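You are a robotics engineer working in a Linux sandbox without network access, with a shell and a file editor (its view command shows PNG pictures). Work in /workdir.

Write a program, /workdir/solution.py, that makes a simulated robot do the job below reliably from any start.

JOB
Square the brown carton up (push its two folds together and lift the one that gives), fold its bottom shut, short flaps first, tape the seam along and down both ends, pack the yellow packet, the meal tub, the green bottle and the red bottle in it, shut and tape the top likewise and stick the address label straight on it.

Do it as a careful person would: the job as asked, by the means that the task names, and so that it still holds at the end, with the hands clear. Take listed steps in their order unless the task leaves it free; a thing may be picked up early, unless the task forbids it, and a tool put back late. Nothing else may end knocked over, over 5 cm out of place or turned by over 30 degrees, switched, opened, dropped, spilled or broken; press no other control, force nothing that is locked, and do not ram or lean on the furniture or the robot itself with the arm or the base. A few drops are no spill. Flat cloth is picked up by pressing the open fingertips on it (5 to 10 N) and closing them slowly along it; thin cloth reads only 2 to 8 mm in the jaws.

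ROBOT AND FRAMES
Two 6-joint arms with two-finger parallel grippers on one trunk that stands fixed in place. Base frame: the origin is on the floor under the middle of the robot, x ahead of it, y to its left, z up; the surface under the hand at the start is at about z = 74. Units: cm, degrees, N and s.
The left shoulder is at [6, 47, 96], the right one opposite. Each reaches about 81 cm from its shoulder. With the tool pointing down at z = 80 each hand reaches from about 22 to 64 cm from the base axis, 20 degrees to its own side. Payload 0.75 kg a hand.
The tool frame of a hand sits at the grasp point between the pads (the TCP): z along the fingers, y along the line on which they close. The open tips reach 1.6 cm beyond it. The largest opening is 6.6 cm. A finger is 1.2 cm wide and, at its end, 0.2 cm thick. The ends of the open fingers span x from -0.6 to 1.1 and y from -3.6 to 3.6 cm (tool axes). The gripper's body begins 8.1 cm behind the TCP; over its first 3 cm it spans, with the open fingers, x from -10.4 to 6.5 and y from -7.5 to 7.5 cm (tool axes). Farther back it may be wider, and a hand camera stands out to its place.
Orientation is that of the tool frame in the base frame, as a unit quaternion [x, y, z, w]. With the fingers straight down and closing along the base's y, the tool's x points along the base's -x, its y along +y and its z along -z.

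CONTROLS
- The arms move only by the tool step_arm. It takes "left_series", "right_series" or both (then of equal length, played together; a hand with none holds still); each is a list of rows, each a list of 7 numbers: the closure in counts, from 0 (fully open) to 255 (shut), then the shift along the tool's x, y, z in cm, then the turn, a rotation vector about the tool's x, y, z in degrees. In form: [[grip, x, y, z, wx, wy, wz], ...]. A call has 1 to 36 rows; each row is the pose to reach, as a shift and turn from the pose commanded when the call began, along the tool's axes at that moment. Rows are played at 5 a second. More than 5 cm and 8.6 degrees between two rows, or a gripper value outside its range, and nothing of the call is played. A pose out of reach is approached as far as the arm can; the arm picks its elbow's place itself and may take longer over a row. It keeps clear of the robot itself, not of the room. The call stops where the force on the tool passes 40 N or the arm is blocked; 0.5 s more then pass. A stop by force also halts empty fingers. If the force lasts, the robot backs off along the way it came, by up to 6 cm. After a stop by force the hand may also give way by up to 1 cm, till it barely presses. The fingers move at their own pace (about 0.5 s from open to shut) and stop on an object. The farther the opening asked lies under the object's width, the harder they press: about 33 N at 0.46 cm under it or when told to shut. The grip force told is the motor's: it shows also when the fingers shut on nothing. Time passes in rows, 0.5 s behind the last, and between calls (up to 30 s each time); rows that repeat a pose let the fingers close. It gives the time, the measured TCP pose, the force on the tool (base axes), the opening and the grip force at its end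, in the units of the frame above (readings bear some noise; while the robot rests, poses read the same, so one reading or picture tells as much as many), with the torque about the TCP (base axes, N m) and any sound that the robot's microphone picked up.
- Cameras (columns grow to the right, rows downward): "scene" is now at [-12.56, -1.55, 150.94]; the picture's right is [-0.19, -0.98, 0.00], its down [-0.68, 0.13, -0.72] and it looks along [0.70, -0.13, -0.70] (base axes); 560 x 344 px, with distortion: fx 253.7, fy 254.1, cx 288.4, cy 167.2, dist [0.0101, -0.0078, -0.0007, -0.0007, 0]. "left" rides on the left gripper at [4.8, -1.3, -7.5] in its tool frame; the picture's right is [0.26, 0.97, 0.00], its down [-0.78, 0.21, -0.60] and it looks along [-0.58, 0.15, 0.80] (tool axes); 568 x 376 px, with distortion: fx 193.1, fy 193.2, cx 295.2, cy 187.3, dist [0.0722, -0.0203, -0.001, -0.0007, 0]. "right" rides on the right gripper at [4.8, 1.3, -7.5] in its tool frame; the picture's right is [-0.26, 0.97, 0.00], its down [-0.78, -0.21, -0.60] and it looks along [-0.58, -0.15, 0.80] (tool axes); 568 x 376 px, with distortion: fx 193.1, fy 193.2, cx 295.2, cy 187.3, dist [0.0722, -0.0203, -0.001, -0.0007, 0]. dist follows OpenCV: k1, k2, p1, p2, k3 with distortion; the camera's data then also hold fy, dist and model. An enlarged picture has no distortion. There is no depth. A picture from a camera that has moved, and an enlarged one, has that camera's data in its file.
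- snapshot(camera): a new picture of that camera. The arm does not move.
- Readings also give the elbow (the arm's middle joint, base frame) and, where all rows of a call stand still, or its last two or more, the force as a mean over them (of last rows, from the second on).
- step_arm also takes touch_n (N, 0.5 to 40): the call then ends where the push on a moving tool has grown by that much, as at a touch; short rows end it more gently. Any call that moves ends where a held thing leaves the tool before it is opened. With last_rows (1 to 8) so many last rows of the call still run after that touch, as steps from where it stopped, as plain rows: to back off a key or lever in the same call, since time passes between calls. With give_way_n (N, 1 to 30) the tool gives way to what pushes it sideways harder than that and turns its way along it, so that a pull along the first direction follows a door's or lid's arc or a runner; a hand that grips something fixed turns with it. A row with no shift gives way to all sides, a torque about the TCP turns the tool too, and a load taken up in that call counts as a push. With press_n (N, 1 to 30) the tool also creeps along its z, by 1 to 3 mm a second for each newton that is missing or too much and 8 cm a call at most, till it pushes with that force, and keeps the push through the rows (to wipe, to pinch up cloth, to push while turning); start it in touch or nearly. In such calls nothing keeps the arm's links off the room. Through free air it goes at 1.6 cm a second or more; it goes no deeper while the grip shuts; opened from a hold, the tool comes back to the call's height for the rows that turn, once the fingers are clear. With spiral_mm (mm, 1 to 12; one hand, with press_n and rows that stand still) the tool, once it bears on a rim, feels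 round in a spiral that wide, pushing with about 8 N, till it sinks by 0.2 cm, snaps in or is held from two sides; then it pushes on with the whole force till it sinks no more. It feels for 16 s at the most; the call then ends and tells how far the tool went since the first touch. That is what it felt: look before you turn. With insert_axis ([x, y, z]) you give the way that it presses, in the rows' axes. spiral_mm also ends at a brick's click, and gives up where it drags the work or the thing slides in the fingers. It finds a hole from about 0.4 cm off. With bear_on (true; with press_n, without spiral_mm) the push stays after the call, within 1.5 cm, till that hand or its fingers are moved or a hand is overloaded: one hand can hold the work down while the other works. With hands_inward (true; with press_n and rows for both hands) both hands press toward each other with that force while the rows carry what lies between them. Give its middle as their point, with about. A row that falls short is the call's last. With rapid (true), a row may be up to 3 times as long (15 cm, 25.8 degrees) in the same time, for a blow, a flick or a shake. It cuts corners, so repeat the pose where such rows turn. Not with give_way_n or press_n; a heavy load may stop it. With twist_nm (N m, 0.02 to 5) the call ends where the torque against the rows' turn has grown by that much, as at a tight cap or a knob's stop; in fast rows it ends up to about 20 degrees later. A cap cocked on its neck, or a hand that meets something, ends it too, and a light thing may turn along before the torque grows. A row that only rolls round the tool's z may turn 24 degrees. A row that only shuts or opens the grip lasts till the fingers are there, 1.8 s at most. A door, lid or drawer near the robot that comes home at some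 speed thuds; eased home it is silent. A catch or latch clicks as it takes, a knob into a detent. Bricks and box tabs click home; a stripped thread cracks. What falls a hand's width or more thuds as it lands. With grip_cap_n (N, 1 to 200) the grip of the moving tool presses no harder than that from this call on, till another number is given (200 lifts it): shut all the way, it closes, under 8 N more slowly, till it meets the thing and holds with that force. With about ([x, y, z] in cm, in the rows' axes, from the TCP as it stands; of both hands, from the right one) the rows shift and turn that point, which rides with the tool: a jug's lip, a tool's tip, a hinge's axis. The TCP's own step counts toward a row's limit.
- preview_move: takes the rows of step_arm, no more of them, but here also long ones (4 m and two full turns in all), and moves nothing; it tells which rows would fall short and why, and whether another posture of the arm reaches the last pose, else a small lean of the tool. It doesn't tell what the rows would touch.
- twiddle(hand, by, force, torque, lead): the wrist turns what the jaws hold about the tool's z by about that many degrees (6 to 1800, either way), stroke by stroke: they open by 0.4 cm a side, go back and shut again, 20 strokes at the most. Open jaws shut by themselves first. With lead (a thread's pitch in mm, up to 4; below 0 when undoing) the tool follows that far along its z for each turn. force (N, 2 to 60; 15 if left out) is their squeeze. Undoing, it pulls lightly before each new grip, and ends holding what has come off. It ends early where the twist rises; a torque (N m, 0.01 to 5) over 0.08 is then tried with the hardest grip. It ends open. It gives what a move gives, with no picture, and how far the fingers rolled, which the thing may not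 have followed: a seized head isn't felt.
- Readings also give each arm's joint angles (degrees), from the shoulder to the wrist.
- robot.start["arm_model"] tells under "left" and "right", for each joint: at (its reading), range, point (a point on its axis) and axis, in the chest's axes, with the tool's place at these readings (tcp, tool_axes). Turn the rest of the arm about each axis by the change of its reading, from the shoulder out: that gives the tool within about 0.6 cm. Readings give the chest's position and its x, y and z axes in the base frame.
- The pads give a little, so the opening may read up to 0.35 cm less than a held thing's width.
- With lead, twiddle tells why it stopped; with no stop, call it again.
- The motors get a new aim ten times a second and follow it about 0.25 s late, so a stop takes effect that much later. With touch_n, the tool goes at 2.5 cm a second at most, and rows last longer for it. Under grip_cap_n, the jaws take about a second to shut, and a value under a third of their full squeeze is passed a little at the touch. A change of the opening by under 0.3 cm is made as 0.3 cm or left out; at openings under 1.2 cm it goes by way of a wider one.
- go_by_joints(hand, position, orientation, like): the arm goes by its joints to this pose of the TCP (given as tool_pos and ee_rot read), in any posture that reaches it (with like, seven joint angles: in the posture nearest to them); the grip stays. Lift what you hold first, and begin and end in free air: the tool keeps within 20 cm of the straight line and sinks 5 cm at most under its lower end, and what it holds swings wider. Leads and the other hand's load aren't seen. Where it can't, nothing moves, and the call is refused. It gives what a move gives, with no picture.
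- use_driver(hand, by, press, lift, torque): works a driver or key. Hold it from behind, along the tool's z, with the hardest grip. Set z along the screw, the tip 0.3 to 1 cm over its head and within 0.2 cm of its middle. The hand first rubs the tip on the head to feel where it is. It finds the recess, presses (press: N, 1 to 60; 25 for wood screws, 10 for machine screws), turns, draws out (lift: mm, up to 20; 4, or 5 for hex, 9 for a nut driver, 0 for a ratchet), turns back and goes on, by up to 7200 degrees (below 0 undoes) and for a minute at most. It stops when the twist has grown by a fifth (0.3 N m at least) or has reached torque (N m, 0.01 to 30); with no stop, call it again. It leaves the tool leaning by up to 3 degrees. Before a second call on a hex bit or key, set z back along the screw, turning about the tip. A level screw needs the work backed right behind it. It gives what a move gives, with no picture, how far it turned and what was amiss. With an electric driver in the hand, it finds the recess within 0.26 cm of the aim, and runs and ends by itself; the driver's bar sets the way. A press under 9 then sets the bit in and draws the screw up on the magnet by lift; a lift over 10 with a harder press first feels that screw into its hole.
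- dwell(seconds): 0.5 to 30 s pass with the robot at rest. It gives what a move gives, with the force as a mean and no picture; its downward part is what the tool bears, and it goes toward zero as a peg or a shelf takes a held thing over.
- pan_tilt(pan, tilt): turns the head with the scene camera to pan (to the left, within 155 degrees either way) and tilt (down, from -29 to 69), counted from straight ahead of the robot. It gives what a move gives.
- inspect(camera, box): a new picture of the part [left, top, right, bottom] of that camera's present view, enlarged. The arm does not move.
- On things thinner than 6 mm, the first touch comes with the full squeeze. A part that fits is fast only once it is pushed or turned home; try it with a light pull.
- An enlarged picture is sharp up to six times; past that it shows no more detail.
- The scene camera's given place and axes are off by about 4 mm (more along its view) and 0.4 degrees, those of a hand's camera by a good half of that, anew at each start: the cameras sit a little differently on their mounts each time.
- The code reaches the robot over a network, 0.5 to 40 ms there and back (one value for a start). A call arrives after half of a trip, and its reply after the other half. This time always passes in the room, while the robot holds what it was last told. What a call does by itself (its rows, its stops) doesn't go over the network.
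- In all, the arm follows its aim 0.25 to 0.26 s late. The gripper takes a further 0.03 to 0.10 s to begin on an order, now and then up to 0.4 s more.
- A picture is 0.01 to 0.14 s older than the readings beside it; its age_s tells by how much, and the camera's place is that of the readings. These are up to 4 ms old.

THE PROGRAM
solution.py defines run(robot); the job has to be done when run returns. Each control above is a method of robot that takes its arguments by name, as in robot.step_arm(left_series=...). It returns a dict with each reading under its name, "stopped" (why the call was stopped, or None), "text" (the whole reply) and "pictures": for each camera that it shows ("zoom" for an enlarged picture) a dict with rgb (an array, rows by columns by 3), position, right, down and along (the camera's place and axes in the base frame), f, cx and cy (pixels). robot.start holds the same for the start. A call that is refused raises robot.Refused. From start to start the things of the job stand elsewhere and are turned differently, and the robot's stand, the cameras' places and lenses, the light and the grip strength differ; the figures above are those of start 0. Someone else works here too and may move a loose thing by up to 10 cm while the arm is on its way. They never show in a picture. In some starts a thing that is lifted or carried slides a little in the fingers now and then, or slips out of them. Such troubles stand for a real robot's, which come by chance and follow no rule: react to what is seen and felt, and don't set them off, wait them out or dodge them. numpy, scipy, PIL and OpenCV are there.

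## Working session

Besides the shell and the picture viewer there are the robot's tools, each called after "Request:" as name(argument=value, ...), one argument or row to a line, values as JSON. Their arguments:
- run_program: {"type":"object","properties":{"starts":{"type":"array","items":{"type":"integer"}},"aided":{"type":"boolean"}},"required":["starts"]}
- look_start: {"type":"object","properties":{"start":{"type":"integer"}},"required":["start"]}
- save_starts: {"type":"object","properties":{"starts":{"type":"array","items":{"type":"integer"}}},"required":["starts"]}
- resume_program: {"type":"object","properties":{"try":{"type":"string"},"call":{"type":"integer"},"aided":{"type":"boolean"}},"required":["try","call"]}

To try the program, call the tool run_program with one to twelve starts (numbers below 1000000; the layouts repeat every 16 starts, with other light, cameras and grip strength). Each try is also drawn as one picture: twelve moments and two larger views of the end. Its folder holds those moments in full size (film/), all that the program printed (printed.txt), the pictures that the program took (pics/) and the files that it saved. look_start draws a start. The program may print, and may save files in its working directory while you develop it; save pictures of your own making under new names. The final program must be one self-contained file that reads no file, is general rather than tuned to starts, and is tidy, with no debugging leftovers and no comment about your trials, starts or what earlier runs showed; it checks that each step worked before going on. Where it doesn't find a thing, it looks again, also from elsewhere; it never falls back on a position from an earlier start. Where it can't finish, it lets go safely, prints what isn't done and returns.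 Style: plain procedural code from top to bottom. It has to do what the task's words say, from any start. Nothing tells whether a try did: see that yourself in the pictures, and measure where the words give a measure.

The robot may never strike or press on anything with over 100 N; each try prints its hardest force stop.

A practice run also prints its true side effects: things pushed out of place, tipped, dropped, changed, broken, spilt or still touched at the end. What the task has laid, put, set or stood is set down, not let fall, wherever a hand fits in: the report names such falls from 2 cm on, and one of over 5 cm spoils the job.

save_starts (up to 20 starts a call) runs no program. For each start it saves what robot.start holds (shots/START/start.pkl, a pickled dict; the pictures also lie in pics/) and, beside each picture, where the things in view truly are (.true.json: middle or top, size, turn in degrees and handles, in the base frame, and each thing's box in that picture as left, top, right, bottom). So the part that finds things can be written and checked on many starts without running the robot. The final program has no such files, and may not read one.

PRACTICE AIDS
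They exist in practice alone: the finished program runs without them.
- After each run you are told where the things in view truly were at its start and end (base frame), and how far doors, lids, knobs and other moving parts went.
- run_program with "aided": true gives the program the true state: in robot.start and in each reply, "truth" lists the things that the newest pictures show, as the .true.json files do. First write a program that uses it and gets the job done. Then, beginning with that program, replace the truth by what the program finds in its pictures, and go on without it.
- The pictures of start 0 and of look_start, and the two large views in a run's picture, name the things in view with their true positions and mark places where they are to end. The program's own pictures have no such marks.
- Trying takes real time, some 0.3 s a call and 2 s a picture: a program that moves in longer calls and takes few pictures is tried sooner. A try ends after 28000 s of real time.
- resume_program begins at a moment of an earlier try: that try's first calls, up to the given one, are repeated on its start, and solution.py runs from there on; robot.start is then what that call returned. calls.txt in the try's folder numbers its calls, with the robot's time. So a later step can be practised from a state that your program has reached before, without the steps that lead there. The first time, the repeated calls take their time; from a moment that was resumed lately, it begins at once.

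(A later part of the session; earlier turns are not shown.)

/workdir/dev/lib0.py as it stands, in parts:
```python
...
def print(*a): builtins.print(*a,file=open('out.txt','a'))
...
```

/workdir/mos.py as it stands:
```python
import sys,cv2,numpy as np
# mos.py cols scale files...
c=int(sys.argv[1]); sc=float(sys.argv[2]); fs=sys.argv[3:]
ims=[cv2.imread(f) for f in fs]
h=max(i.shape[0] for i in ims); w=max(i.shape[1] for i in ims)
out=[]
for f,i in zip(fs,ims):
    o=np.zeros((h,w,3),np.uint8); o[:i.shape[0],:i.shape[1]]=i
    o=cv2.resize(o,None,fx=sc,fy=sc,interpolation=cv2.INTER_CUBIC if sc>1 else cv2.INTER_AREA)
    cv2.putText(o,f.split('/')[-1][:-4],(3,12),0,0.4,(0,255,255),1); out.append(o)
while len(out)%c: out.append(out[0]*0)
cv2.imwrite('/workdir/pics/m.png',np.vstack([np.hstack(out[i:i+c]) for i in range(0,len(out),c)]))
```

View /workdir/pics/m.png

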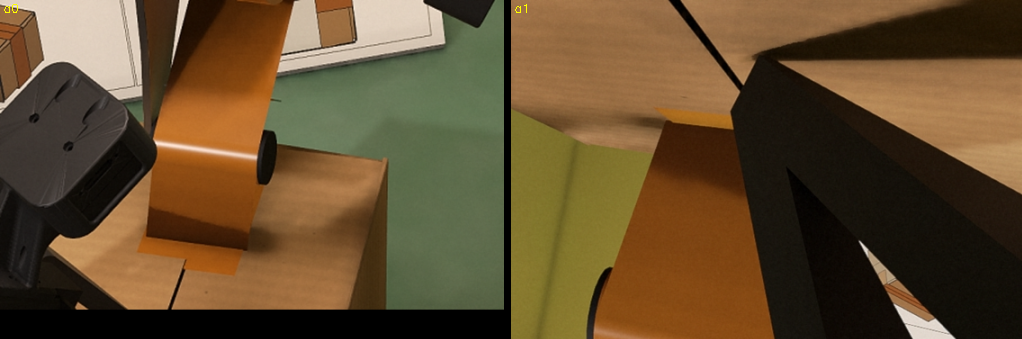

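```bash
cd /workdir; ls dev; cat mk.py; cat last.sh
```

```text
b.py
cal1.pk
cal1.py
cal2.py
dry.py
e1.py
e10.py
e11.py
e12.py
e13.py
e14.py
e15.py
e16.py
e17.py
e18.py
e19.py
e2.py
e20.py
e21.py
e22.py
e23.py
e24.py
e25.py
e26.py
e27.py
e28.py
e3.py
e4.py
e5.py
e6.py
e7.py
e8.py
e9.py
g.py
kin.py
lib0.py
off.py
sag.py
# mk.py exp.py [RUNNO:CALL | state.pkl] : builds an experiment into solution.py
import sys,glob,pickle
src=open('dev/kin.py').read()+open('dev/lib0.py').read()
fs=[a for a in sys.argv[1:] if a.endswith('.py')]; st=None
for a in sys.argv[1:]:
    if a.endswith('.pkl'): st=open(a,'rb').read()
    elif ':' in a:
        r,n=a.split(':'); st=pickle.load(open(glob.glob(f'runs/{r}*/states.pkl')[0],'rb'))[int(n)]
src+='STATE=%r\n'%st
for f in fs: src+=open(f).read()
open('solution.py','w').write(src)
#!/bin/bash
# last.sh cols scale pattern : prints out.txt of the newest run and makes the mosaic
cd /workdir; python3 -c "import cv2,numpy;cv2.imwrite(\"pics/m.png\",numpy.zeros((28,28),\"u1\"))"; cd $(ls -d runs/*/ | tail -1); pwd; cat out.txt; tail -5 printed.txt; [ -n "$1" ] && python3 ../../mos.py $1 $2 $3
```

```bash
cd /workdir; cat dev/kin.py dev/lib0.py dev/b.py dev/g.py
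```

```text
import numpy as np, cv2
from scipy.spatial.transform import Rotation as Ro
SH={'left':np.array([6.,47,96]),'right':np.array([6.,-47,96])}
def unit(v):
    v=np.array(v,float); return v/np.linalg.norm(v)
def frame(z,x=None,y=None):
    z=unit(z)
    if x is None: x=np.cross(y,z)
    x=np.array(x,float); x=unit(x-z*(x@z))
    return np.c_[x,np.cross(z,x),z]
def rot(ax,deg): return Ro.from_rotvec(unit(ax)*np.radians(deg)).as_matrix()
def ik(hand,p,R):
    """list of (margin, joints) for both wrist branches"""
    m=-1 if hand=='left' else 1
    w=np.array(p,float)-19.97*R[:,2]-SH[hand]
    az=np.arctan2(w[1],w[0]); h=np.hypot(w[0],w[1]); d=np.linalg.norm(w)
    a,b=30.58,30.0
    if d>=a+b: return [(-(d-a-b)*5-10,None)]
    up=np.arctan2(h,w[2])-np.arccos((a*a+d*d-b*b)/(2*a*d))
    fo=np.arctan2(h,w[2])+np.arccos((b*b+d*d-a*a)/(2*b*d))
    q2=np.degrees(up)-11.24; q4=np.degrees(fo)-q2
    F=Ro.from_euler('ZY',[az,fo]).as_matrix()
    M=F.T@R
    out=[]
    for s in (1,-1):
        q6=s*np.arccos(np.clip(M[2,2],-1,1)); q5=np.arctan2(s*M[1,2],s*M[0,2]); q7=np.arctan2(s*M[2,1],-s*M[2,0])
        q=np.array([m*np.degrees(az),q2,0,q4,m*np.degrees(q5),np.degrees(q6),m*np.degrees(q7)])
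        mg=min(70-q2,q2+104,178-q4,175-abs(q[4]),126-q[5],q[5]+105,175-abs(q[6]))
        out.append((mg,q))
    return out
def chain(hand,q):
    """axes and points of the six joints, and the tool pose"""
    m=-1 if hand=='left' else 1
    q=np.radians([q[0]*m,q[1],q[-4],q[-3]*m,q[-2],q[-1]*m])
    A=Ro.from_euler('Z',q[0]).as_matrix(); s=SH[hand]; up=q[1]+np.radians(11.24)
    e=s+30.58*A@[np.sin(up),0,np.cos(up)]
    F=A@Ro.from_euler('Y',q[1]+q[2]).as_matrix(); w=e+30*F[:,2]
    G=F@Ro.from_euler('Z',q[3]).as_matrix(); R=G@Ro.from_euler('YZ',q[4:]).as_matrix()
    return np.array([m*A[:,2],A[:,1],A[:,1],m*F[:,2],G[:,1],m*R[:,2]]),np.array([s,s,e,w,w,w]),w+19.97*R[:,2],R
import pickle, time
np.set_printoptions(precision=2,suppress=True,linewidth=200)
S={}
import builtins
def print(*a): builtins.print(*a,file=open('out.txt','a'))
LOG=[]
STATES={}
def call(name,**kw):
    STATES[S['n']]=pickle.dumps(S)
    r=getattr(ROBOT[0],name)(**kw)
    S['n']=S.get('n',0)+1
    if 'left_tool_pos' in r: S['last']={k:v for k,v in r.items() if k not in('pictures','truth')}
    if r.get('truth'):
        S.setdefault('truth',{}).update({e['name']:dict(e,n=S['n']) for e in r['truth']})
    LOG.append((S['n'],name,kw,{k:v for k,v in r.items() if k!='pictures'}))
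    return r
ROBOT=[None]
def mark(name):
    pickle.dump(S,open(f'state_{name}.pkl','wb')); print('MARK',name,S['n'],S['last']['t'])
def meas(h):
    r=S['last']; return np.array(r[h+'_tool_pos']),Ro.from_quat(r[h+'_ee_rot']).as_matrix()
def rv(R): return Ro.from_matrix(R).as_rotvec(degrees=True)
def jump(h,p,R,like=None):
    kw={} if like is None else {'like':[float(x) for x in like]}
    r=call('go_by_joints',hand=h,position=[float(x) for x in p],orientation=Ro.from_matrix(R).as_quat().tolist(),**kw)
    S['cmd'][h]=(np.array(p,float),R); return r
def wrist(h,a,b):
    qa,qb=ik(h,*a[:2])[0][1],ik(h,*b[:2])[0][1]
    if qa is None or qb is None or abs(qa-qb)[4:].max()<45 or np.linalg.norm(rv(a[1].T@b[1]))<30: return None
    return qa,qb
def turn(h,a,b):
    w=wrist(h,a,b)
    if w is None: return np.linalg.norm(rv(a[1].T@b[1]))
    Rs=[chain(h,w[0]+(w[1]-w[0])*t)[3] for t in np.linspace(0,1,11)]
    return 10*max(np.linalg.norm(rv(A.T@B_)) for A,B_ in zip(Rs,Rs[1:]))
def line(a,b,n,h=None):
    d=rv(a[1].T@b[1]); w=h and wrist(h,a,b)
    if w: return [(a[0]+(np.array(b[0])-a[0])*t,chain(h,w[0]+(w[1]-w[0])*t)[3]) for t in np.arange(1,n+1)/n]
    return [(a[0]+(np.array(b[0])-a[0])*t,a[1]@Ro.from_rotvec(d*t,degrees=True).as_matrix()) for t in np.arange(1,n+1)/n]
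def play(paths,**kw):
    k=max(int(max(np.linalg.norm(p[0][0]-S['cmd'][h][0])/4.8,np.linalg.norm(rv(p[0][1].T@S['cmd'][h][1]))/8.4)) for h,p in paths.items())
    if k: paths={h:line(S['cmd'][h],p[0],k+1)[:-1]+list(p) for h,p in paths.items()}
    n=max(len(p) for p in paths.values())
    paths={h:list(p)+[p[-1]]*(n-len(p)) for h,p in paths.items()}
    for i in range(0,n,36):
        a={}; G=dict(S['grip'])
        for h,path in paths.items():
            p0,R0=S['cmd'][h]; rows=[]
            m,q=min((ik(h,w[0],w[1])[0] for w in path[i:i+36]),key=lambda x:x[0] if x[1] is None else min(x[0],x[1][5]-15))
            if m<1 or q[5]<16: print('REACH',h,round(m),S['n']+1,q if q is None else q.round())
            for w in path[i:i+36]:
                if len(w)>2: G[h]=w[2]
                rows.append([float(G[h])]+(R0.T@(w[0]-p0)).tolist()+rv(R0.T@w[1]).tolist())
            a[h+'_series']=rows
        r=call('step_arm',**a,**kw); S['grip']=G
        for h,path in paths.items():
            part=[S['cmd'][h]]+path[i:i+36]
            if not r['stopped']: S['cmd'][h]=(np.array(part[-1][0],float),part[-1][1])
            elif "row's line" in r['stopped']:
                k=int(r['stopped'].split('row ')[1].split()[0].strip(':')); a0,b0=part[k-1][0],part[k][0]; d=b0-a0
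                t=(meas(h)[0]-a0)@d/(d@d) if d@d>1e-6 else 1
                S['cmd'][h]=(a0+t*d,part[k][1])
            else: S['cmd']={k:meas(k) for k in SH}
        if r['stopped'] and 'left the tool' in r['stopped']:
            k=i+int(r['stopped'].split('row ')[1].split()[0].strip(':')) if 'row ' in r['stopped'] else n
            return play({h:p[k-1:] for h,p in paths.items()},**kw)
        if 'out of reach' in r.get('text',''): print('SHORT',S['n'],r['text'].split('out of reach')[1].split('\n')[0][35:])
        if r['stopped']: print('STOP',S['n'],r['stopped'][11:].split('; the comm')[0].replace('the force on the tool changed by as much as was asked','touch')); break
    return r
def move(v=3.,w=7.,hold=0,**kw):
    """left=[(p,R),...], right=[...] waypoints"""
    way={h:kw.pop(h) for h in('left','right') if h in kw}
    way={h:(x if isinstance(x,list) else [x]) for h,x in way.items()}
    cur={h:S['cmd'][h] for h in way}; paths={h:[] for h in way}
    for k in range(max(len(x) for x in way.values())):
        tg={h:x[min(k,len(x)-1)] for h,x in way.items()}
        tg={h:(np.array(t[0],float),cur[h][1] if t[1] is None else t[1]) for h,t in tg.items()}
        n=max(max(np.linalg.norm(tg[h][0]-cur[h][0])/v,turn(h,cur[h],tg[h])/w) for h in way)
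        for h in way: paths[h]+=line(cur[h],tg[h],max(1,int(np.ceil(n))),h)
        cur=tg
    return play({h:p+[p[-1]]*hold for h,p in paths.items()},**kw)
def grip(n=3,**kw):
    g={h:kw.pop(h) for h in('left','right') if h in kw}
    return play({h:[S['cmd'][h]+(c,)]*n for h,c in g.items()},**kw)
def st(h,tag=''):
    p,R=meas(h); c=S['cmd'][h]; r=S['last']
    print(tag,h[0],S['n'],'p',p,'e',p-c[0],'er',rv(R@c[1].T).round(1),'F',r[h+'_force'],'gap',r[h+'_finger_gap'])
def save(n,p):
    cv2.imwrite(n+'.png',p['rgb'][...,::-1]); pickle.dump(dict(p,last=S['last'],truth=S.get('truth'),n=S['n']),open(n+'.pk','wb'))
def proj(p,P):
    d=np.array(P,float)-p['position']; z=d@p['along']
    x,y=d@p['right']/z,d@p['down']/z
    if 'dist' in p:
        k1,k2,p1,p2,_=p['dist']; r2=x*x+y*y; g=1+k1*r2+k2*r2*r2
        x,y=x*g+2*p1*x*y+p2*(r2+2*x*x),y*g+p1*(r2+2*y*y)+2*p2*x*y
    return np.stack([p['cx']+p['f']*x,p['cy']+p.get('fy',p['f'])*y],-1)
def snap(cam,n=None):
    p=call('snapshot',camera=cam)['pictures'][cam]
    if cam=='scene': S['scene']={k:v for k,v in p.items() if k!='rgb'}
    if n: save(n,p)
    return p
def zoom(P,w,n=None):
    p=S['scene']; u,v=proj(p,P); w=w*p['f']/((np.array(P)-p['position'])@p['along']); h=w*344/560
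    u=np.clip(u,w,560-w); v=np.clip(v,h,344-h)
    z=call('inspect',camera='scene',box=[int(u-w),int(v-h),int(u+w),int(v+h)])['pictures']['zoom']
    if n: save(n,z)
    return z
def tr(tag=''):
    o=[]
    for k,e in S['truth'].items():
        if e['n']<S['n']: continue
        k=k.replace('brown carton ','')
        if 'now' in e: o.append(''.join(w[0] for w in k.split()[:2])+'=%d'%e['now'])
        elif k in('brown carton','red tape gun'): o.append(f"{k[-3:]} {e['centre']} y{e['yaw']:.0f} t{e['tilt']}")
    print(tag,S['n'],' '.join(sorted(o)))
def run(robot):
    ROBOT[0]=robot
    if STATE:
        S.update(pickle.loads(STATE))
        if 't' in robot.start and abs(robot.start['t']-S['last']['t'])>.3:
            S['last']={k:v for k,v in robot.start.items() if k not in('pictures','truth')}; S['cmd']={h:meas(h) for h in SH}; print('state mismatch')
    else:
        r=robot.start; S['last']={k:v for k,v in r.items() if k not in('pictures','truth')}
        S['cmd']={h:meas(h) for h in SH}; S['grip']={h:0 for h in SH}; S['n']=0
        S['truth']={e['name']:dict(e,n=0) for e in r.get('truth',[])}
    t=time.time()
    try: main()
    finally:
        STATES[S['n']]=pickle.dumps(S); pickle.dump(STATES,open('states.pkl','wb')); pickle.dump(LOG,open('log.pkl','wb')); print('real',round(time.time()-t))
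def settle(h,p,R,n=1):
    for i in range(n):
        m,Rm=meas(h); c,Rc=S['cmd'][h]
        move(**{h:(c+(np.array(p)-m),R@Rm.T@Rc)})
D=frame([0,0,-1],[-1,0,0]); X,Y,Z=np.eye(3)
def tip(p,R): return (np.array(p,float)-R@[.25,0,1.6],R)
def jmp(h,p,R,b=0):
    m,q=ik(h,p,R)[b]; return jump(h,p,R,q)
def rel(h,d,**kw):
    c,R=S['cmd'][h]; return move(**{h:(c+d,R)},**kw)
def hzoom(cam,P,w,n):
    p=snap(cam); u,v=proj(p,P); w=min(w*p['f']/((np.array(P)-p['position'])@p['along']),283); h=w*376/568
    u=np.clip(u,w,568-w); v=np.clip(v,h,376-h)
    z=call('inspect',camera=cam,box=[int(u-w),int(v-h),int(u+w),int(v+h)])['pictures']['zoom']; save(n,z); return z
def aim(h,cam,target,xdir):
    sg=1 if h=='left' else -1
    look=unit(unit([-.58,.15*sg,.8])-.5*np.array([-.78,.21*sg,-.6]))
    R=Ro.align_vectors([unit(np.array(target)-cam),xdir],[look,[0,0,1]],weights=[1e3,1])[0].as_matrix()
    return np.array(cam)-R@[4.8,-1.3*sg,-7.5],R
def sh(tag=''):
    r=S['last']; print(tag,*[f"{h[0]} {meas(h)[0]} e{(meas(h)[0]-S['cmd'][h][0]).round(1)} F{np.round(r[h+'_force'])}" for h in SH])
def ang():
    T=S['truth']; e=T['brown carton']; return T['brown carton left wall']['now'],e['centre'],e['yaw'],e['tilt']
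def box(d0=Y):
    """centre at the level of the upper short hinges, axes u (seam) v"""
    T=S['truth']; w=[T[k] for k in('brown carton','brown carton back wall','brown carton left wall','brown carton right wall')]
    a,b=sorted((w[:2],w[2:]),key=lambda p:-min(e['n'] for e in p))[0]
    c=(np.array(a['centre'])+b['centre'])/2; c[2]+=4.9; d=np.array(a['centre'])-b['centre']
    yaw=a['yaw'] if a is w[0] else np.degrees(np.arctan2(d[1],d[0])); y0=np.degrees(np.arctan2(d0[1],d0[0]))
    return c,rot(Z,(yaw-y0+90)%180-90+y0)
def lean(u,v,x=None,y=None): return frame([-np.tan(np.radians(u)),-np.tan(np.radians(v)),-1],x=x,y=y)
def B(u,v,h,R): c,C=S['box']; return tip(c+C@[u,v,h],C@R)
def see(d=Y): S['box']=box(d) if not S.get('dry') else S.get('nom') or S.get('box') or box(d)
def cnt(g): return float(np.clip((6.6-g)/.0268,0,255))
def arc(t,r1=5.):
    r=np.interp(t,[-20,0,20,40,60],[6.6,6.2,r1+.8,r1+.3,r1]); a=np.radians(t); return r*np.sin(a),r*np.cos(a)
def about(pose,P,ax,deg):
    c,C=S['box']; P=c+C@P; Q=rot(C@ax,deg); return P+Q@(pose[0]-P),Q@pose[1]
def back(pose,d): return pose[0]-d*pose[1][:,2],pose[1]
def servo(steps,log=None,gain=.8,down=.7):
    off={h:(S['cmd'][h][0]-meas(h)[0])*[1,1,0] for h in steps[0]}
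    for s in steps:
        move(**{h:(p+off[h],R) for h,(p,R) in s.items()},v=1)
        for h in s: off[h]=np.clip(off[h]+gain*(s[h][0]-meas(h)[0]),[-4,-4,-down],[4,4,1.5])
        if log: log()
GP=np.array([-3.8,-1.7,-.5]); RO=np.array([14.2,-5.05,0])
def U(phi,s):
    a=np.radians(phi); s=unit(s); x=-np.cos(a)*Z-np.sin(a)*s; y=np.sin(a)*Z-np.cos(a)*s
    return np.c_[x,y,np.cross(x,y)]
def at(r,phi,s=-X):
    G=U(phi,s); return np.array(r)+G@(GP-RO),G@D
def gun(tag=''):
    e=S['truth']['red tape gun']; p,R=meas('right'); r=S['last']
    print(tag,S['n'],'in hand',(D@R.T@(np.array(e['centre'])-p)+GP).round(1),'y',e['yaw'],'t',e['tilt'],'lo',e['foot_top_z'][0],'roller',(p+R@D@(RO-GP)).round(1),'e',(p-S['cmd']['right'][0]).round(1),'er',rv(R.T@S['cmd']['right'][1]).round(),'F',np.round(r['right_force']),'T',r['right_wrist_torque'],'gap',r['right_finger_gap'],'' if e['n']==S['n'] else 'old')
def ro(u,h,phi,v=0): c,C=S['box']; return at(c+C@[u,v,h],phi,-C@X)
def gs(tag=''):
    c,C=S['box']; p,R=meas('right'); r=S['last']; G=R@D; e=S['truth']['red tape gun']
    print(tag,S['n'],'rol',(C.T@(p+G@(RO-GP)-c)).round(1),'phi',round(np.degrees(np.arctan2(G[:,0]@C[:,0],-G[2,0]))),'inh',(D@R.T@(np.array(e['centre'])-p)+GP).round(1),'e',(C.T@(p-S['cmd']['right'][0])).round(1),'F',(C.T@r['right_force']).round(),'gap',r['right_finger_gap'],'box',(C.T@(box(C[:,0])[0]-c)).round(1),'L',(C.T@(meas('left')[0]-c)).round(1))
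def gservo(steps,gain=.7):
    for s in steps:
        p,R=ro(*s); move(right=(p+S['off'],R),v=1,w=4)
        m,Rm=meas('right'); S['off']=np.clip(S['off']+gain*(p+R@D@(RO-GP)-m-Rm@D@(RO-GP)),-3.5,3.5); gs(s)
```

```bash
cd /workdir; for f in e24 e25 e26 e27 e28; do echo "#### $f"; cat dev/$f.py; done; cat dev/dry.py
```

```text
#### e24
def main():
    U0=unit([1,-1,0]); grip(left=0,right=100); see(U0)
    RP=lean(0,-15,-Y)
    for e in(1,-1):
        move(right=B(11*e,2,11,RP)); move(right=B(11*e,2,4.8,RP),v=1.5,hold=1); grip(right=255)
        g=S['cmd']['right']; see(U0)
        play({'right':[about(g,[11*e,0,0],-e*Y,t) for t in range(5,51,5)]}); tr(50); st('right')
        play({'right':[about(g,[11*e,0,0],-e*Y,t) for t in range(45,19,-5)]})
        grip(right=100); move(right=back(S['cmd']['right'],7)); tr('rel'); see(U0)
    mark('broken'); grip(right=255)
    RL=lean(-45,0,-X); RR=lean(10,-15,-Y)
    def N(t,v=5.8,dh=0): d,z=arc(t,4.5); return dict(left=B(d-11,v,z+dh,RL),right=B(11-d,3.5,z+dh,RR))
    move(**N(-20,dh=4)); move(**N(-5))
    for a in(-5,45):
        play({h:[N(t)[h] for t in range(a+5,a+51,5)] for h in SH}); tr(a+50); sh()
    see(U0); move(right=B(6.5,.5,-.4,RR),v=1)
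    play({'left':[N(93,5.8+1.7*t)['left']+(255*t,) for t in np.linspace(.1,1,8)]+[N(93,7.5)['left']]*2}); tr('pinched'); sh(); mark('pin')
    g=S['cmd']['left']
    play({'left':[about(g,[0,7.5,.4],X,t) for t in range(4,49,4)]}); tr(48); sh(); zoom([44,-8,88],25,'a0'); see(U0)
    RF=lean(20,-15,-Y)
    def F(t,dh=0): d,z=arc(t,5.5); return B(3,d-7.5,z+.4+dh,RF)
    move(right=[B(9,-2,10,RR),F(-20,4)]); grip(right=60); move(right=F(-15)); tr()
    for a in(-15,40):
        play({'right':[F(t) for t in range(a+5,a+56,5)]}); tr(a+55); sh()
    zoom([44,-8,88],25,'a1'); mark('one')
    grip(left=120); move(left=back(S['cmd']['left'],10),v=1.5); tr('out'); sh(); see(U0); grip(left=0)
    RH=lean(-40,30,x=[-1,.7,0])
    def LL(t,dh=0): d,h=arc(t,5); return B(-5,7.5-d-2.7,h+.4+dh,RH)
    move(left=[B(-15,5,12,RH),LL(0,5),LL(0)]); tr()
    for a in(0,50):
        play({'left':[LL(t) for t in range(a+5,a+51,5)]}); tr(a+50); sh()
    zoom([44,-8,88],25,'a2')
    move(right=B(6,-12,12,RF)); tr(); st('left'); zoom([45,-11,88],25,'a3'); mark('shut')
#### e25
def main():
    U0=unit([1,-1,0]); see(U0); RR=lean(10,-15,-Y); RL=lean(-45,0,-X)
    RF=lean(20,-15,-Y)
    def F(t,dh=0): r=np.interp(t,[50,90],[6.3,5.3]); a=np.radians(t); return B(2,r*np.sin(a)-7.5,r*np.cos(a)+.4+dh,RF)
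    move(right=[B(9,-2,10,RR),F(-20,4)]); grip(right=60); move(right=F(-15)); tr()
    hold=(meas('left')[0],S['cmd']['left'][1])
    for ts in((0,10,20),(30,40,50),(62,75,90,95)):
        servo([dict(left=hold,right=F(t)) for t in ts]); tr(ts[-1]); sh()
    zoom([44,-8,88],25,'a1'); mark('one'); see(U0); g=(meas('left')[0],S['cmd']['left'][1])
    play({'left':[about(g,[0,7.5,.4],X,-t) for t in range(4,29,4)]})
    grip(left=120); move(left=back(S['cmd']['left'],11),v=1.5); tr('out'); sh(); see(U0); grip(left=0)
    RH=lean(-40,30,x=[-1,.7,0])
    def LL(t,dh=0): r=np.interp(t,[50,90],[6,5]); a=np.radians(t); return B(-5,7.5-r*np.sin(a)-2.7,r*np.cos(a)+.4+dh,RH)
    move(left=[B(-15,5,12,RH),LL(5,5),LL(5)]); tr()
    for ts in((20,35,50),(65,80,95,100)):
        servo([dict(left=LL(t)) for t in ts]); tr(ts[-1]); sh()
    zoom([44,-8,88],25,'a2')
    move(right=B(6,-12,12,RF)); tr(); st('left'); zoom([45,-11,88],25,'a3'); mark('shut')
#### e26
def main():
    U0=unit([1,-.5,0]); see(U0); c,C=S['box']; s=-C@X; print(c,s)
    G=rot(Z,10); g0=np.array([51.1,-65.7,76.9]); P=g0+G@GP; R=G@D
    move(right=[([46,-50,103],R),(P+[0,0,12],R)]); snap('right'); e=S['truth']['red tape gun']; print(e)
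    G=rot(Z,e['yaw']); g0=np.array(e['centre']); P=g0+G@GP; R=G@D
    move(right=(P+[0,0,4],R)); settle('right',P+[0,0,4],R,1)
    rel('right',[0,0,-4],v=1.5); grip(right=255,n=5); gun('grip')
    pv=np.array([14.2,-6.25,-2.9]); piv=g0+G@pv
    def er(t):
        Gt=G@rot(Y,t/6)@rot(X,t); return piv+Gt@(GP-pv)+[0,0,1],Gt@D
    move(right=[er(t) for t in range(5,91,5)]); gun(90)
    move(right=[at([62,-62,82],45),at([56,-42,90],10,s)]); gun('up')
    def ro(u,h,phi): return at(c+C@[u,0,h],phi,s)
    move(right=[at(c+C@[17,-14,0],10,s),ro(16,0,10)]); gun('A')
    settle('right',*ro(15,-4,10),2); gun('A'); zoom([50,-14,92],25,'a0'); snap('right','a1'); snap('left','a2'); mark('A')
#### e27
def main():
    S['cmd']['left']=meas('left'); rel('left',[0,0,-2.5],v=.5); tr(); st('left')
    S['off']=S['cmd']['right'][0]-meas('right')[0]
    gservo([(14,-4,8),(13,-4,8),(12,-4,8),(11.5,-4,8),(11.5,-4,8),(12,-2,8),(12,0,8),(11.5,1.2,10),(10,1.3,12),(8,1.3,15),(6,1.5,15)]); tr()
    zoom([50,-14,92],16,'a0'); snap('left','a1')
#### e28
def main():
    gservo([(5,1.5,8),(4,1.5,0),(4,3,0),(4,5,0),(4,7,0)]); tr()
    zoom([50,-14,92],12,'a0'); hzoom('left',[50,-14,93],8,'a1'); print(S['last']['text'][-300:])
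# kinematic dry run of solution.py: reach + hand-hand clearance + table clearance
import os,builtins; src=open('/workdir/solution.py').read(); os.makedirs('/tmp/dry',exist_ok=True); os.chdir('/tmp/dry')
exec(src)
from scipy.spatial import cKDTree
def print(*a):
    if a and str(a[0]) in('REACH','MARK'): builtins.print(*a)
def zoom(*a,**k): S['n']+=1
def snap(*a,**k): S['n']+=1
def hzoom(*a,**k): S['n']+=2
def tr(*a): pass
gun=tr
def bx(x,y,z): return np.stack(np.meshgrid(*[np.linspace(*r,int(abs(r[1]-r[0])/1.)+2) for r in(x,y,z)]),-1).reshape(-1,3)
def cloud(h,g):
    P=[bx((-3,3),(-6,6),(-10,-8.1)),bx((-10.4,-6),(-2.2,2.2),(-14,-10.5)),bx((-6,3),(-2.5,2.5),(-16,-12)),bx((-2.5,2.5),(-3,3),(-22,-10)),bx((4.5,6.5),(-2,2),(-9.5,-7.5))]
    for t in np.linspace(0,1,10):
        for s in(1,-1): P.append(bx((-.4-2.6*t,.9+2.1*t),(s*g/2,s*(g/2+.3+3.5*t)),(1.6-9*t,1.6-9*t)))
    return np.vstack(P)
class Fake:
    start={}
    def __getattr__(s,name):
        def f(**kw):
            r=dict(S['last']); P={}
            for h in SH:
                p,R=S['cmd'][h]; P[h]=[(p,R,S['grip'][h])]
                if name=='go_by_joints' and kw['hand']==h: P[h]=[(np.array(kw['position']),Ro.from_quat(kw['orientation']).as_matrix(),S['grip'][h])]
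                if h+'_series' in kw:
                    P[h]+=[(p+R@w[1:4],R@Ro.from_rotvec(w[4:],degrees=True).as_matrix(),w[0]) for w in kw[h+'_series']]
                    for a,b in zip(P[h],P[h][1:]):
                        if np.linalg.norm(a[0]-b[0])>5 or np.linalg.norm(rv(a[1].T@b[1]))>8.6: builtins.print('TOO LONG',h,S['n']+1)
                r[h+'_tool_pos']=P[h][-1][0]; r[h+'_ee_rot']=Ro.from_matrix(P[h][-1][1]).as_quat()
            d=zm=99
            for i in range(max(map(len,P.values()))-1,-1,-3):
                Q=[]
                for h in SH:
                    p,R,g=P[h][min(i,len(P[h])-1)]; Q.append(p+cloud(h,max(0,6.6-g*.0268))@R.T)
                d=min(d,cKDTree(Q[0]).query(Q[1],distance_upper_bound=5)[0].min()); zm=min(zm,np.vstack(Q)[:,2].min()-74)
            if d<2.5 or zm<.5: builtins.print('CLEAR',S['n']+1,'hands',round(d,1),'table',round(zm,1))
            return r
        return f
m0=main
def main(): S['dry']=1; m0()
run(Fake())
```

```bash
cd /workdir; python3 - <<'E'
import pickle,glob
for f in sorted(glob.glob('runs/04*/log.pkl')):
    L=pickle.load(open(f,'rb'))
    for n,name,kw,r in L:
        if r.get('heard'): print(f,n,r['heard'])
E
cat runs/047*/out.txt runs/048*/out.txt; ls start0/pics; ls runs/048*
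```

```text
runs/047_start6/log.pkl 132 rip
runs/048_start6/log.pkl 134 rip
runs/048_start6/log.pkl 135 rip
REACH left 41 122 [61. 29.  0. 87.  6. 15. -7.]
 122 bb=84 bt=4 bw=92 fb=87 gun [57.1, -17.6, 102.0] y-17 t92 lb=89 rb=89 rt=0 rw=87 ton [46.0, -2.5, 86.9] y152 t90
 l 122 p [35.83 -7.74 94.76] e [ 0.28 -0.48  2.09] er [-2.2 -0.9  0.6] F [1.3, -2.7, 10.3] gap 6.59
(14, -4, 8) 123 rol [14.3 -0.8 -5.2] phi 8 inh [ 0.6 -0.3  0.1] e [ 0.3  0.1 -2.4] F [ 6.  6. -7.] gap 2.19 box [0.  0.2 0. ] L [-6.2 -1.5  2.9]
(13, -4, 8) 124 rol [13.  -0.4 -4.8] phi 8 inh [ 0.5 -0.3  0.2] e [ 0.3  0.1 -2.8] F [ 6.  8. -7.] gap 2.19 box [0.  0.2 0. ] L [-6.2 -1.5  2.9]
(12, -4, 8) 125 rol [12.8 -0.4 -4.2] phi 9 inh [ 0.5 -0.2  0.1] e [ 1.  -0.2 -2.9] F [10.  7. -7.] gap 2.19 box [0.  0.2 0. ] L [-6.2 -1.4  2.9]
(11.5, -4, 8) 126 rol [12.3 -0.3 -4. ] phi 9 inh [ 0.5 -0.1  0.2] e [ 1.5 -0.4 -2.8] F [10.  7. -7.] gap 2.21 box [-0.1  0.5  0. ] L [-6.2 -1.5  2.9]
(11.5, -4, 8) 127 rol [11.9 -0.1 -3.9] phi 9 inh [ 0.6 -0.   0.1] e [ 1.6 -0.4 -2.7] F [11.  7. -8.] gap 2.22 box [-0.2  0.5  0. ] L [-6.2 -1.5  2.9]
(12, -2, 8) 128 rol [11.7 -0.3 -2.8] phi 9 inh [ 0.5 -0.   0. ] e [ 1.3 -0.4 -3.5] F [  3.   0. -10.] gap 2.22 box [-0.2  0.6  0.1] L [-6.2 -1.5  2.8]
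(12, 0, 8) 129 rol [11.7  0.2 -0.4] phi 8 inh [0.5 0.  0.1] e [ 1.2 -0.1 -3.7] F [  3.   1. -10.] gap 2.22 box [-0.2  0.6  0.1] L [-6.2 -1.5  2.8]
(11.5, 1.2, 10) 130 rol [11.1  0.3  1.5] phi 10 inh [0.4 0.1 0. ] e [ 1.   0.  -3.3] F [ 3.  0. -7.] gap 2.22 box [-0.3  0.9  0. ] L [-6.2 -1.4  2.8]
(10, 1.3, 12) 131 rol [9.1 0.9 2.4] phi 12 inh [ 0.6 -0.1  0.1] e [ 0.1  0.5 -2.3] F [ 6.  7. -3.] gap 2.19 box [-0.3  0.9  0. ] L [-6.2 -1.4  2.7]
(8, 1.3, 15) 132 rol [7.8 0.3 2.4] phi 15 inh [ 0.6 -0.2  0. ] e [ 0.2  0.3 -1.5] F [6. 6. 0.] gap 2.19 box [-0.3  0.9  0. ] L [-6.2 -1.4  2.7]
(6, 1.5, 15) 133 rol [6.3 0.1 2.4] phi 16 inh [ 0.6 -0.2  0.1] e [ 0.3  0.2 -1. ] F [4. 6. 2.] gap 2.19 box [-0.3  0.9  0. ] L [-6.2 -1.4  2.6]
 133 bb=90 bt=2 bw=92 fb=90 gun [48.5, -12.4, 108.6] y-24 t91 lb=89 rb=89 rt=0 rw=87 ton [45.7, -1.7, 86.9] y154 t90
real 31
(5, 1.5, 8) 134 rol [4.8 0.1 2.4] phi 10 inh [ 0.6 -0.2  0.1] e [-0.2  0.  -0.3] F [-2. -5.  4.] gap 2.19 box [-0.3  0.9  0. ] L [-6.2 -1.4  2.6]
(4, 1.5, 0) 135 rol [3.6 0.2 2.2] phi 1 inh [ 0.6 -0.1  0.2] e [-0.2  0.   0.2] F [-2. -4.  5.] gap 2.19 box [-0.3  0.9  0. ] L [-6.2 -1.4  2.6]
(4, 3, 0) 136 rol [ 3.3 -0.   2.2] phi 0 inh [ 0.6 -0.1  0.2] e [-0.6  0.3 -0.9] F [-2. -2.  1.] gap 2.19 box [-0.3  0.9  0. ] L [-6.2 -1.4  2.6]
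(4, 5, 0) 137 rol [ 3.9 -0.6  2.6] phi 0 inh [ 0.5 -0.1  0.1] e [-0.4  0.4 -3.1] F [-2. -0. -8.] gap 2.19 box [-0.3  0.9  0. ] L [-6.2 -1.4  2.6]
(4, 7, 0) 138 rol [ 4.4 -0.2  5.9] phi 0 inh [ 0.5 -0.   0.2] e [ 0.1  0.5 -3.5] F [ 0. -1. -9.] gap 2.19 box [-0.3  0.9  0. ] L [-6.2 -1.4  2.6]
 138 bb=90 bt=2 bw=92 fb=90 gun [50.5, -13.3, 111.3] y-142 t88 lb=90 rb=90 rt=0 rw=87 ton [45.7, -1.7, 86.9] y154 t90
 98.8, 105.9, 35.3, 68.1]
right_elbow: [14.4, -42.62, 125.12]
right joints allow a turn about the tool's z of: [100.0, -240.0]
chest position: [-0.01, -0.0, 96.0]
chest axes: [[1.0, 0.0, 0.0001], [0.0, 1.0, 0.0], [-0.0001, 0.0, 1.0]]
head pan, tilt: [-15.0, 48.0]
stops so far: 2, the hardest at 40 N
real 17
000_left.json
000_left.png
000_right.json
000_right.png
000_scene.json
000_scene.png
a0.pk
a0.png
a1.pk
a1.png
calls.txt
film
film.png
log.pkl
out.txt
pics
printed.txt
solution.py
states.pkl
```

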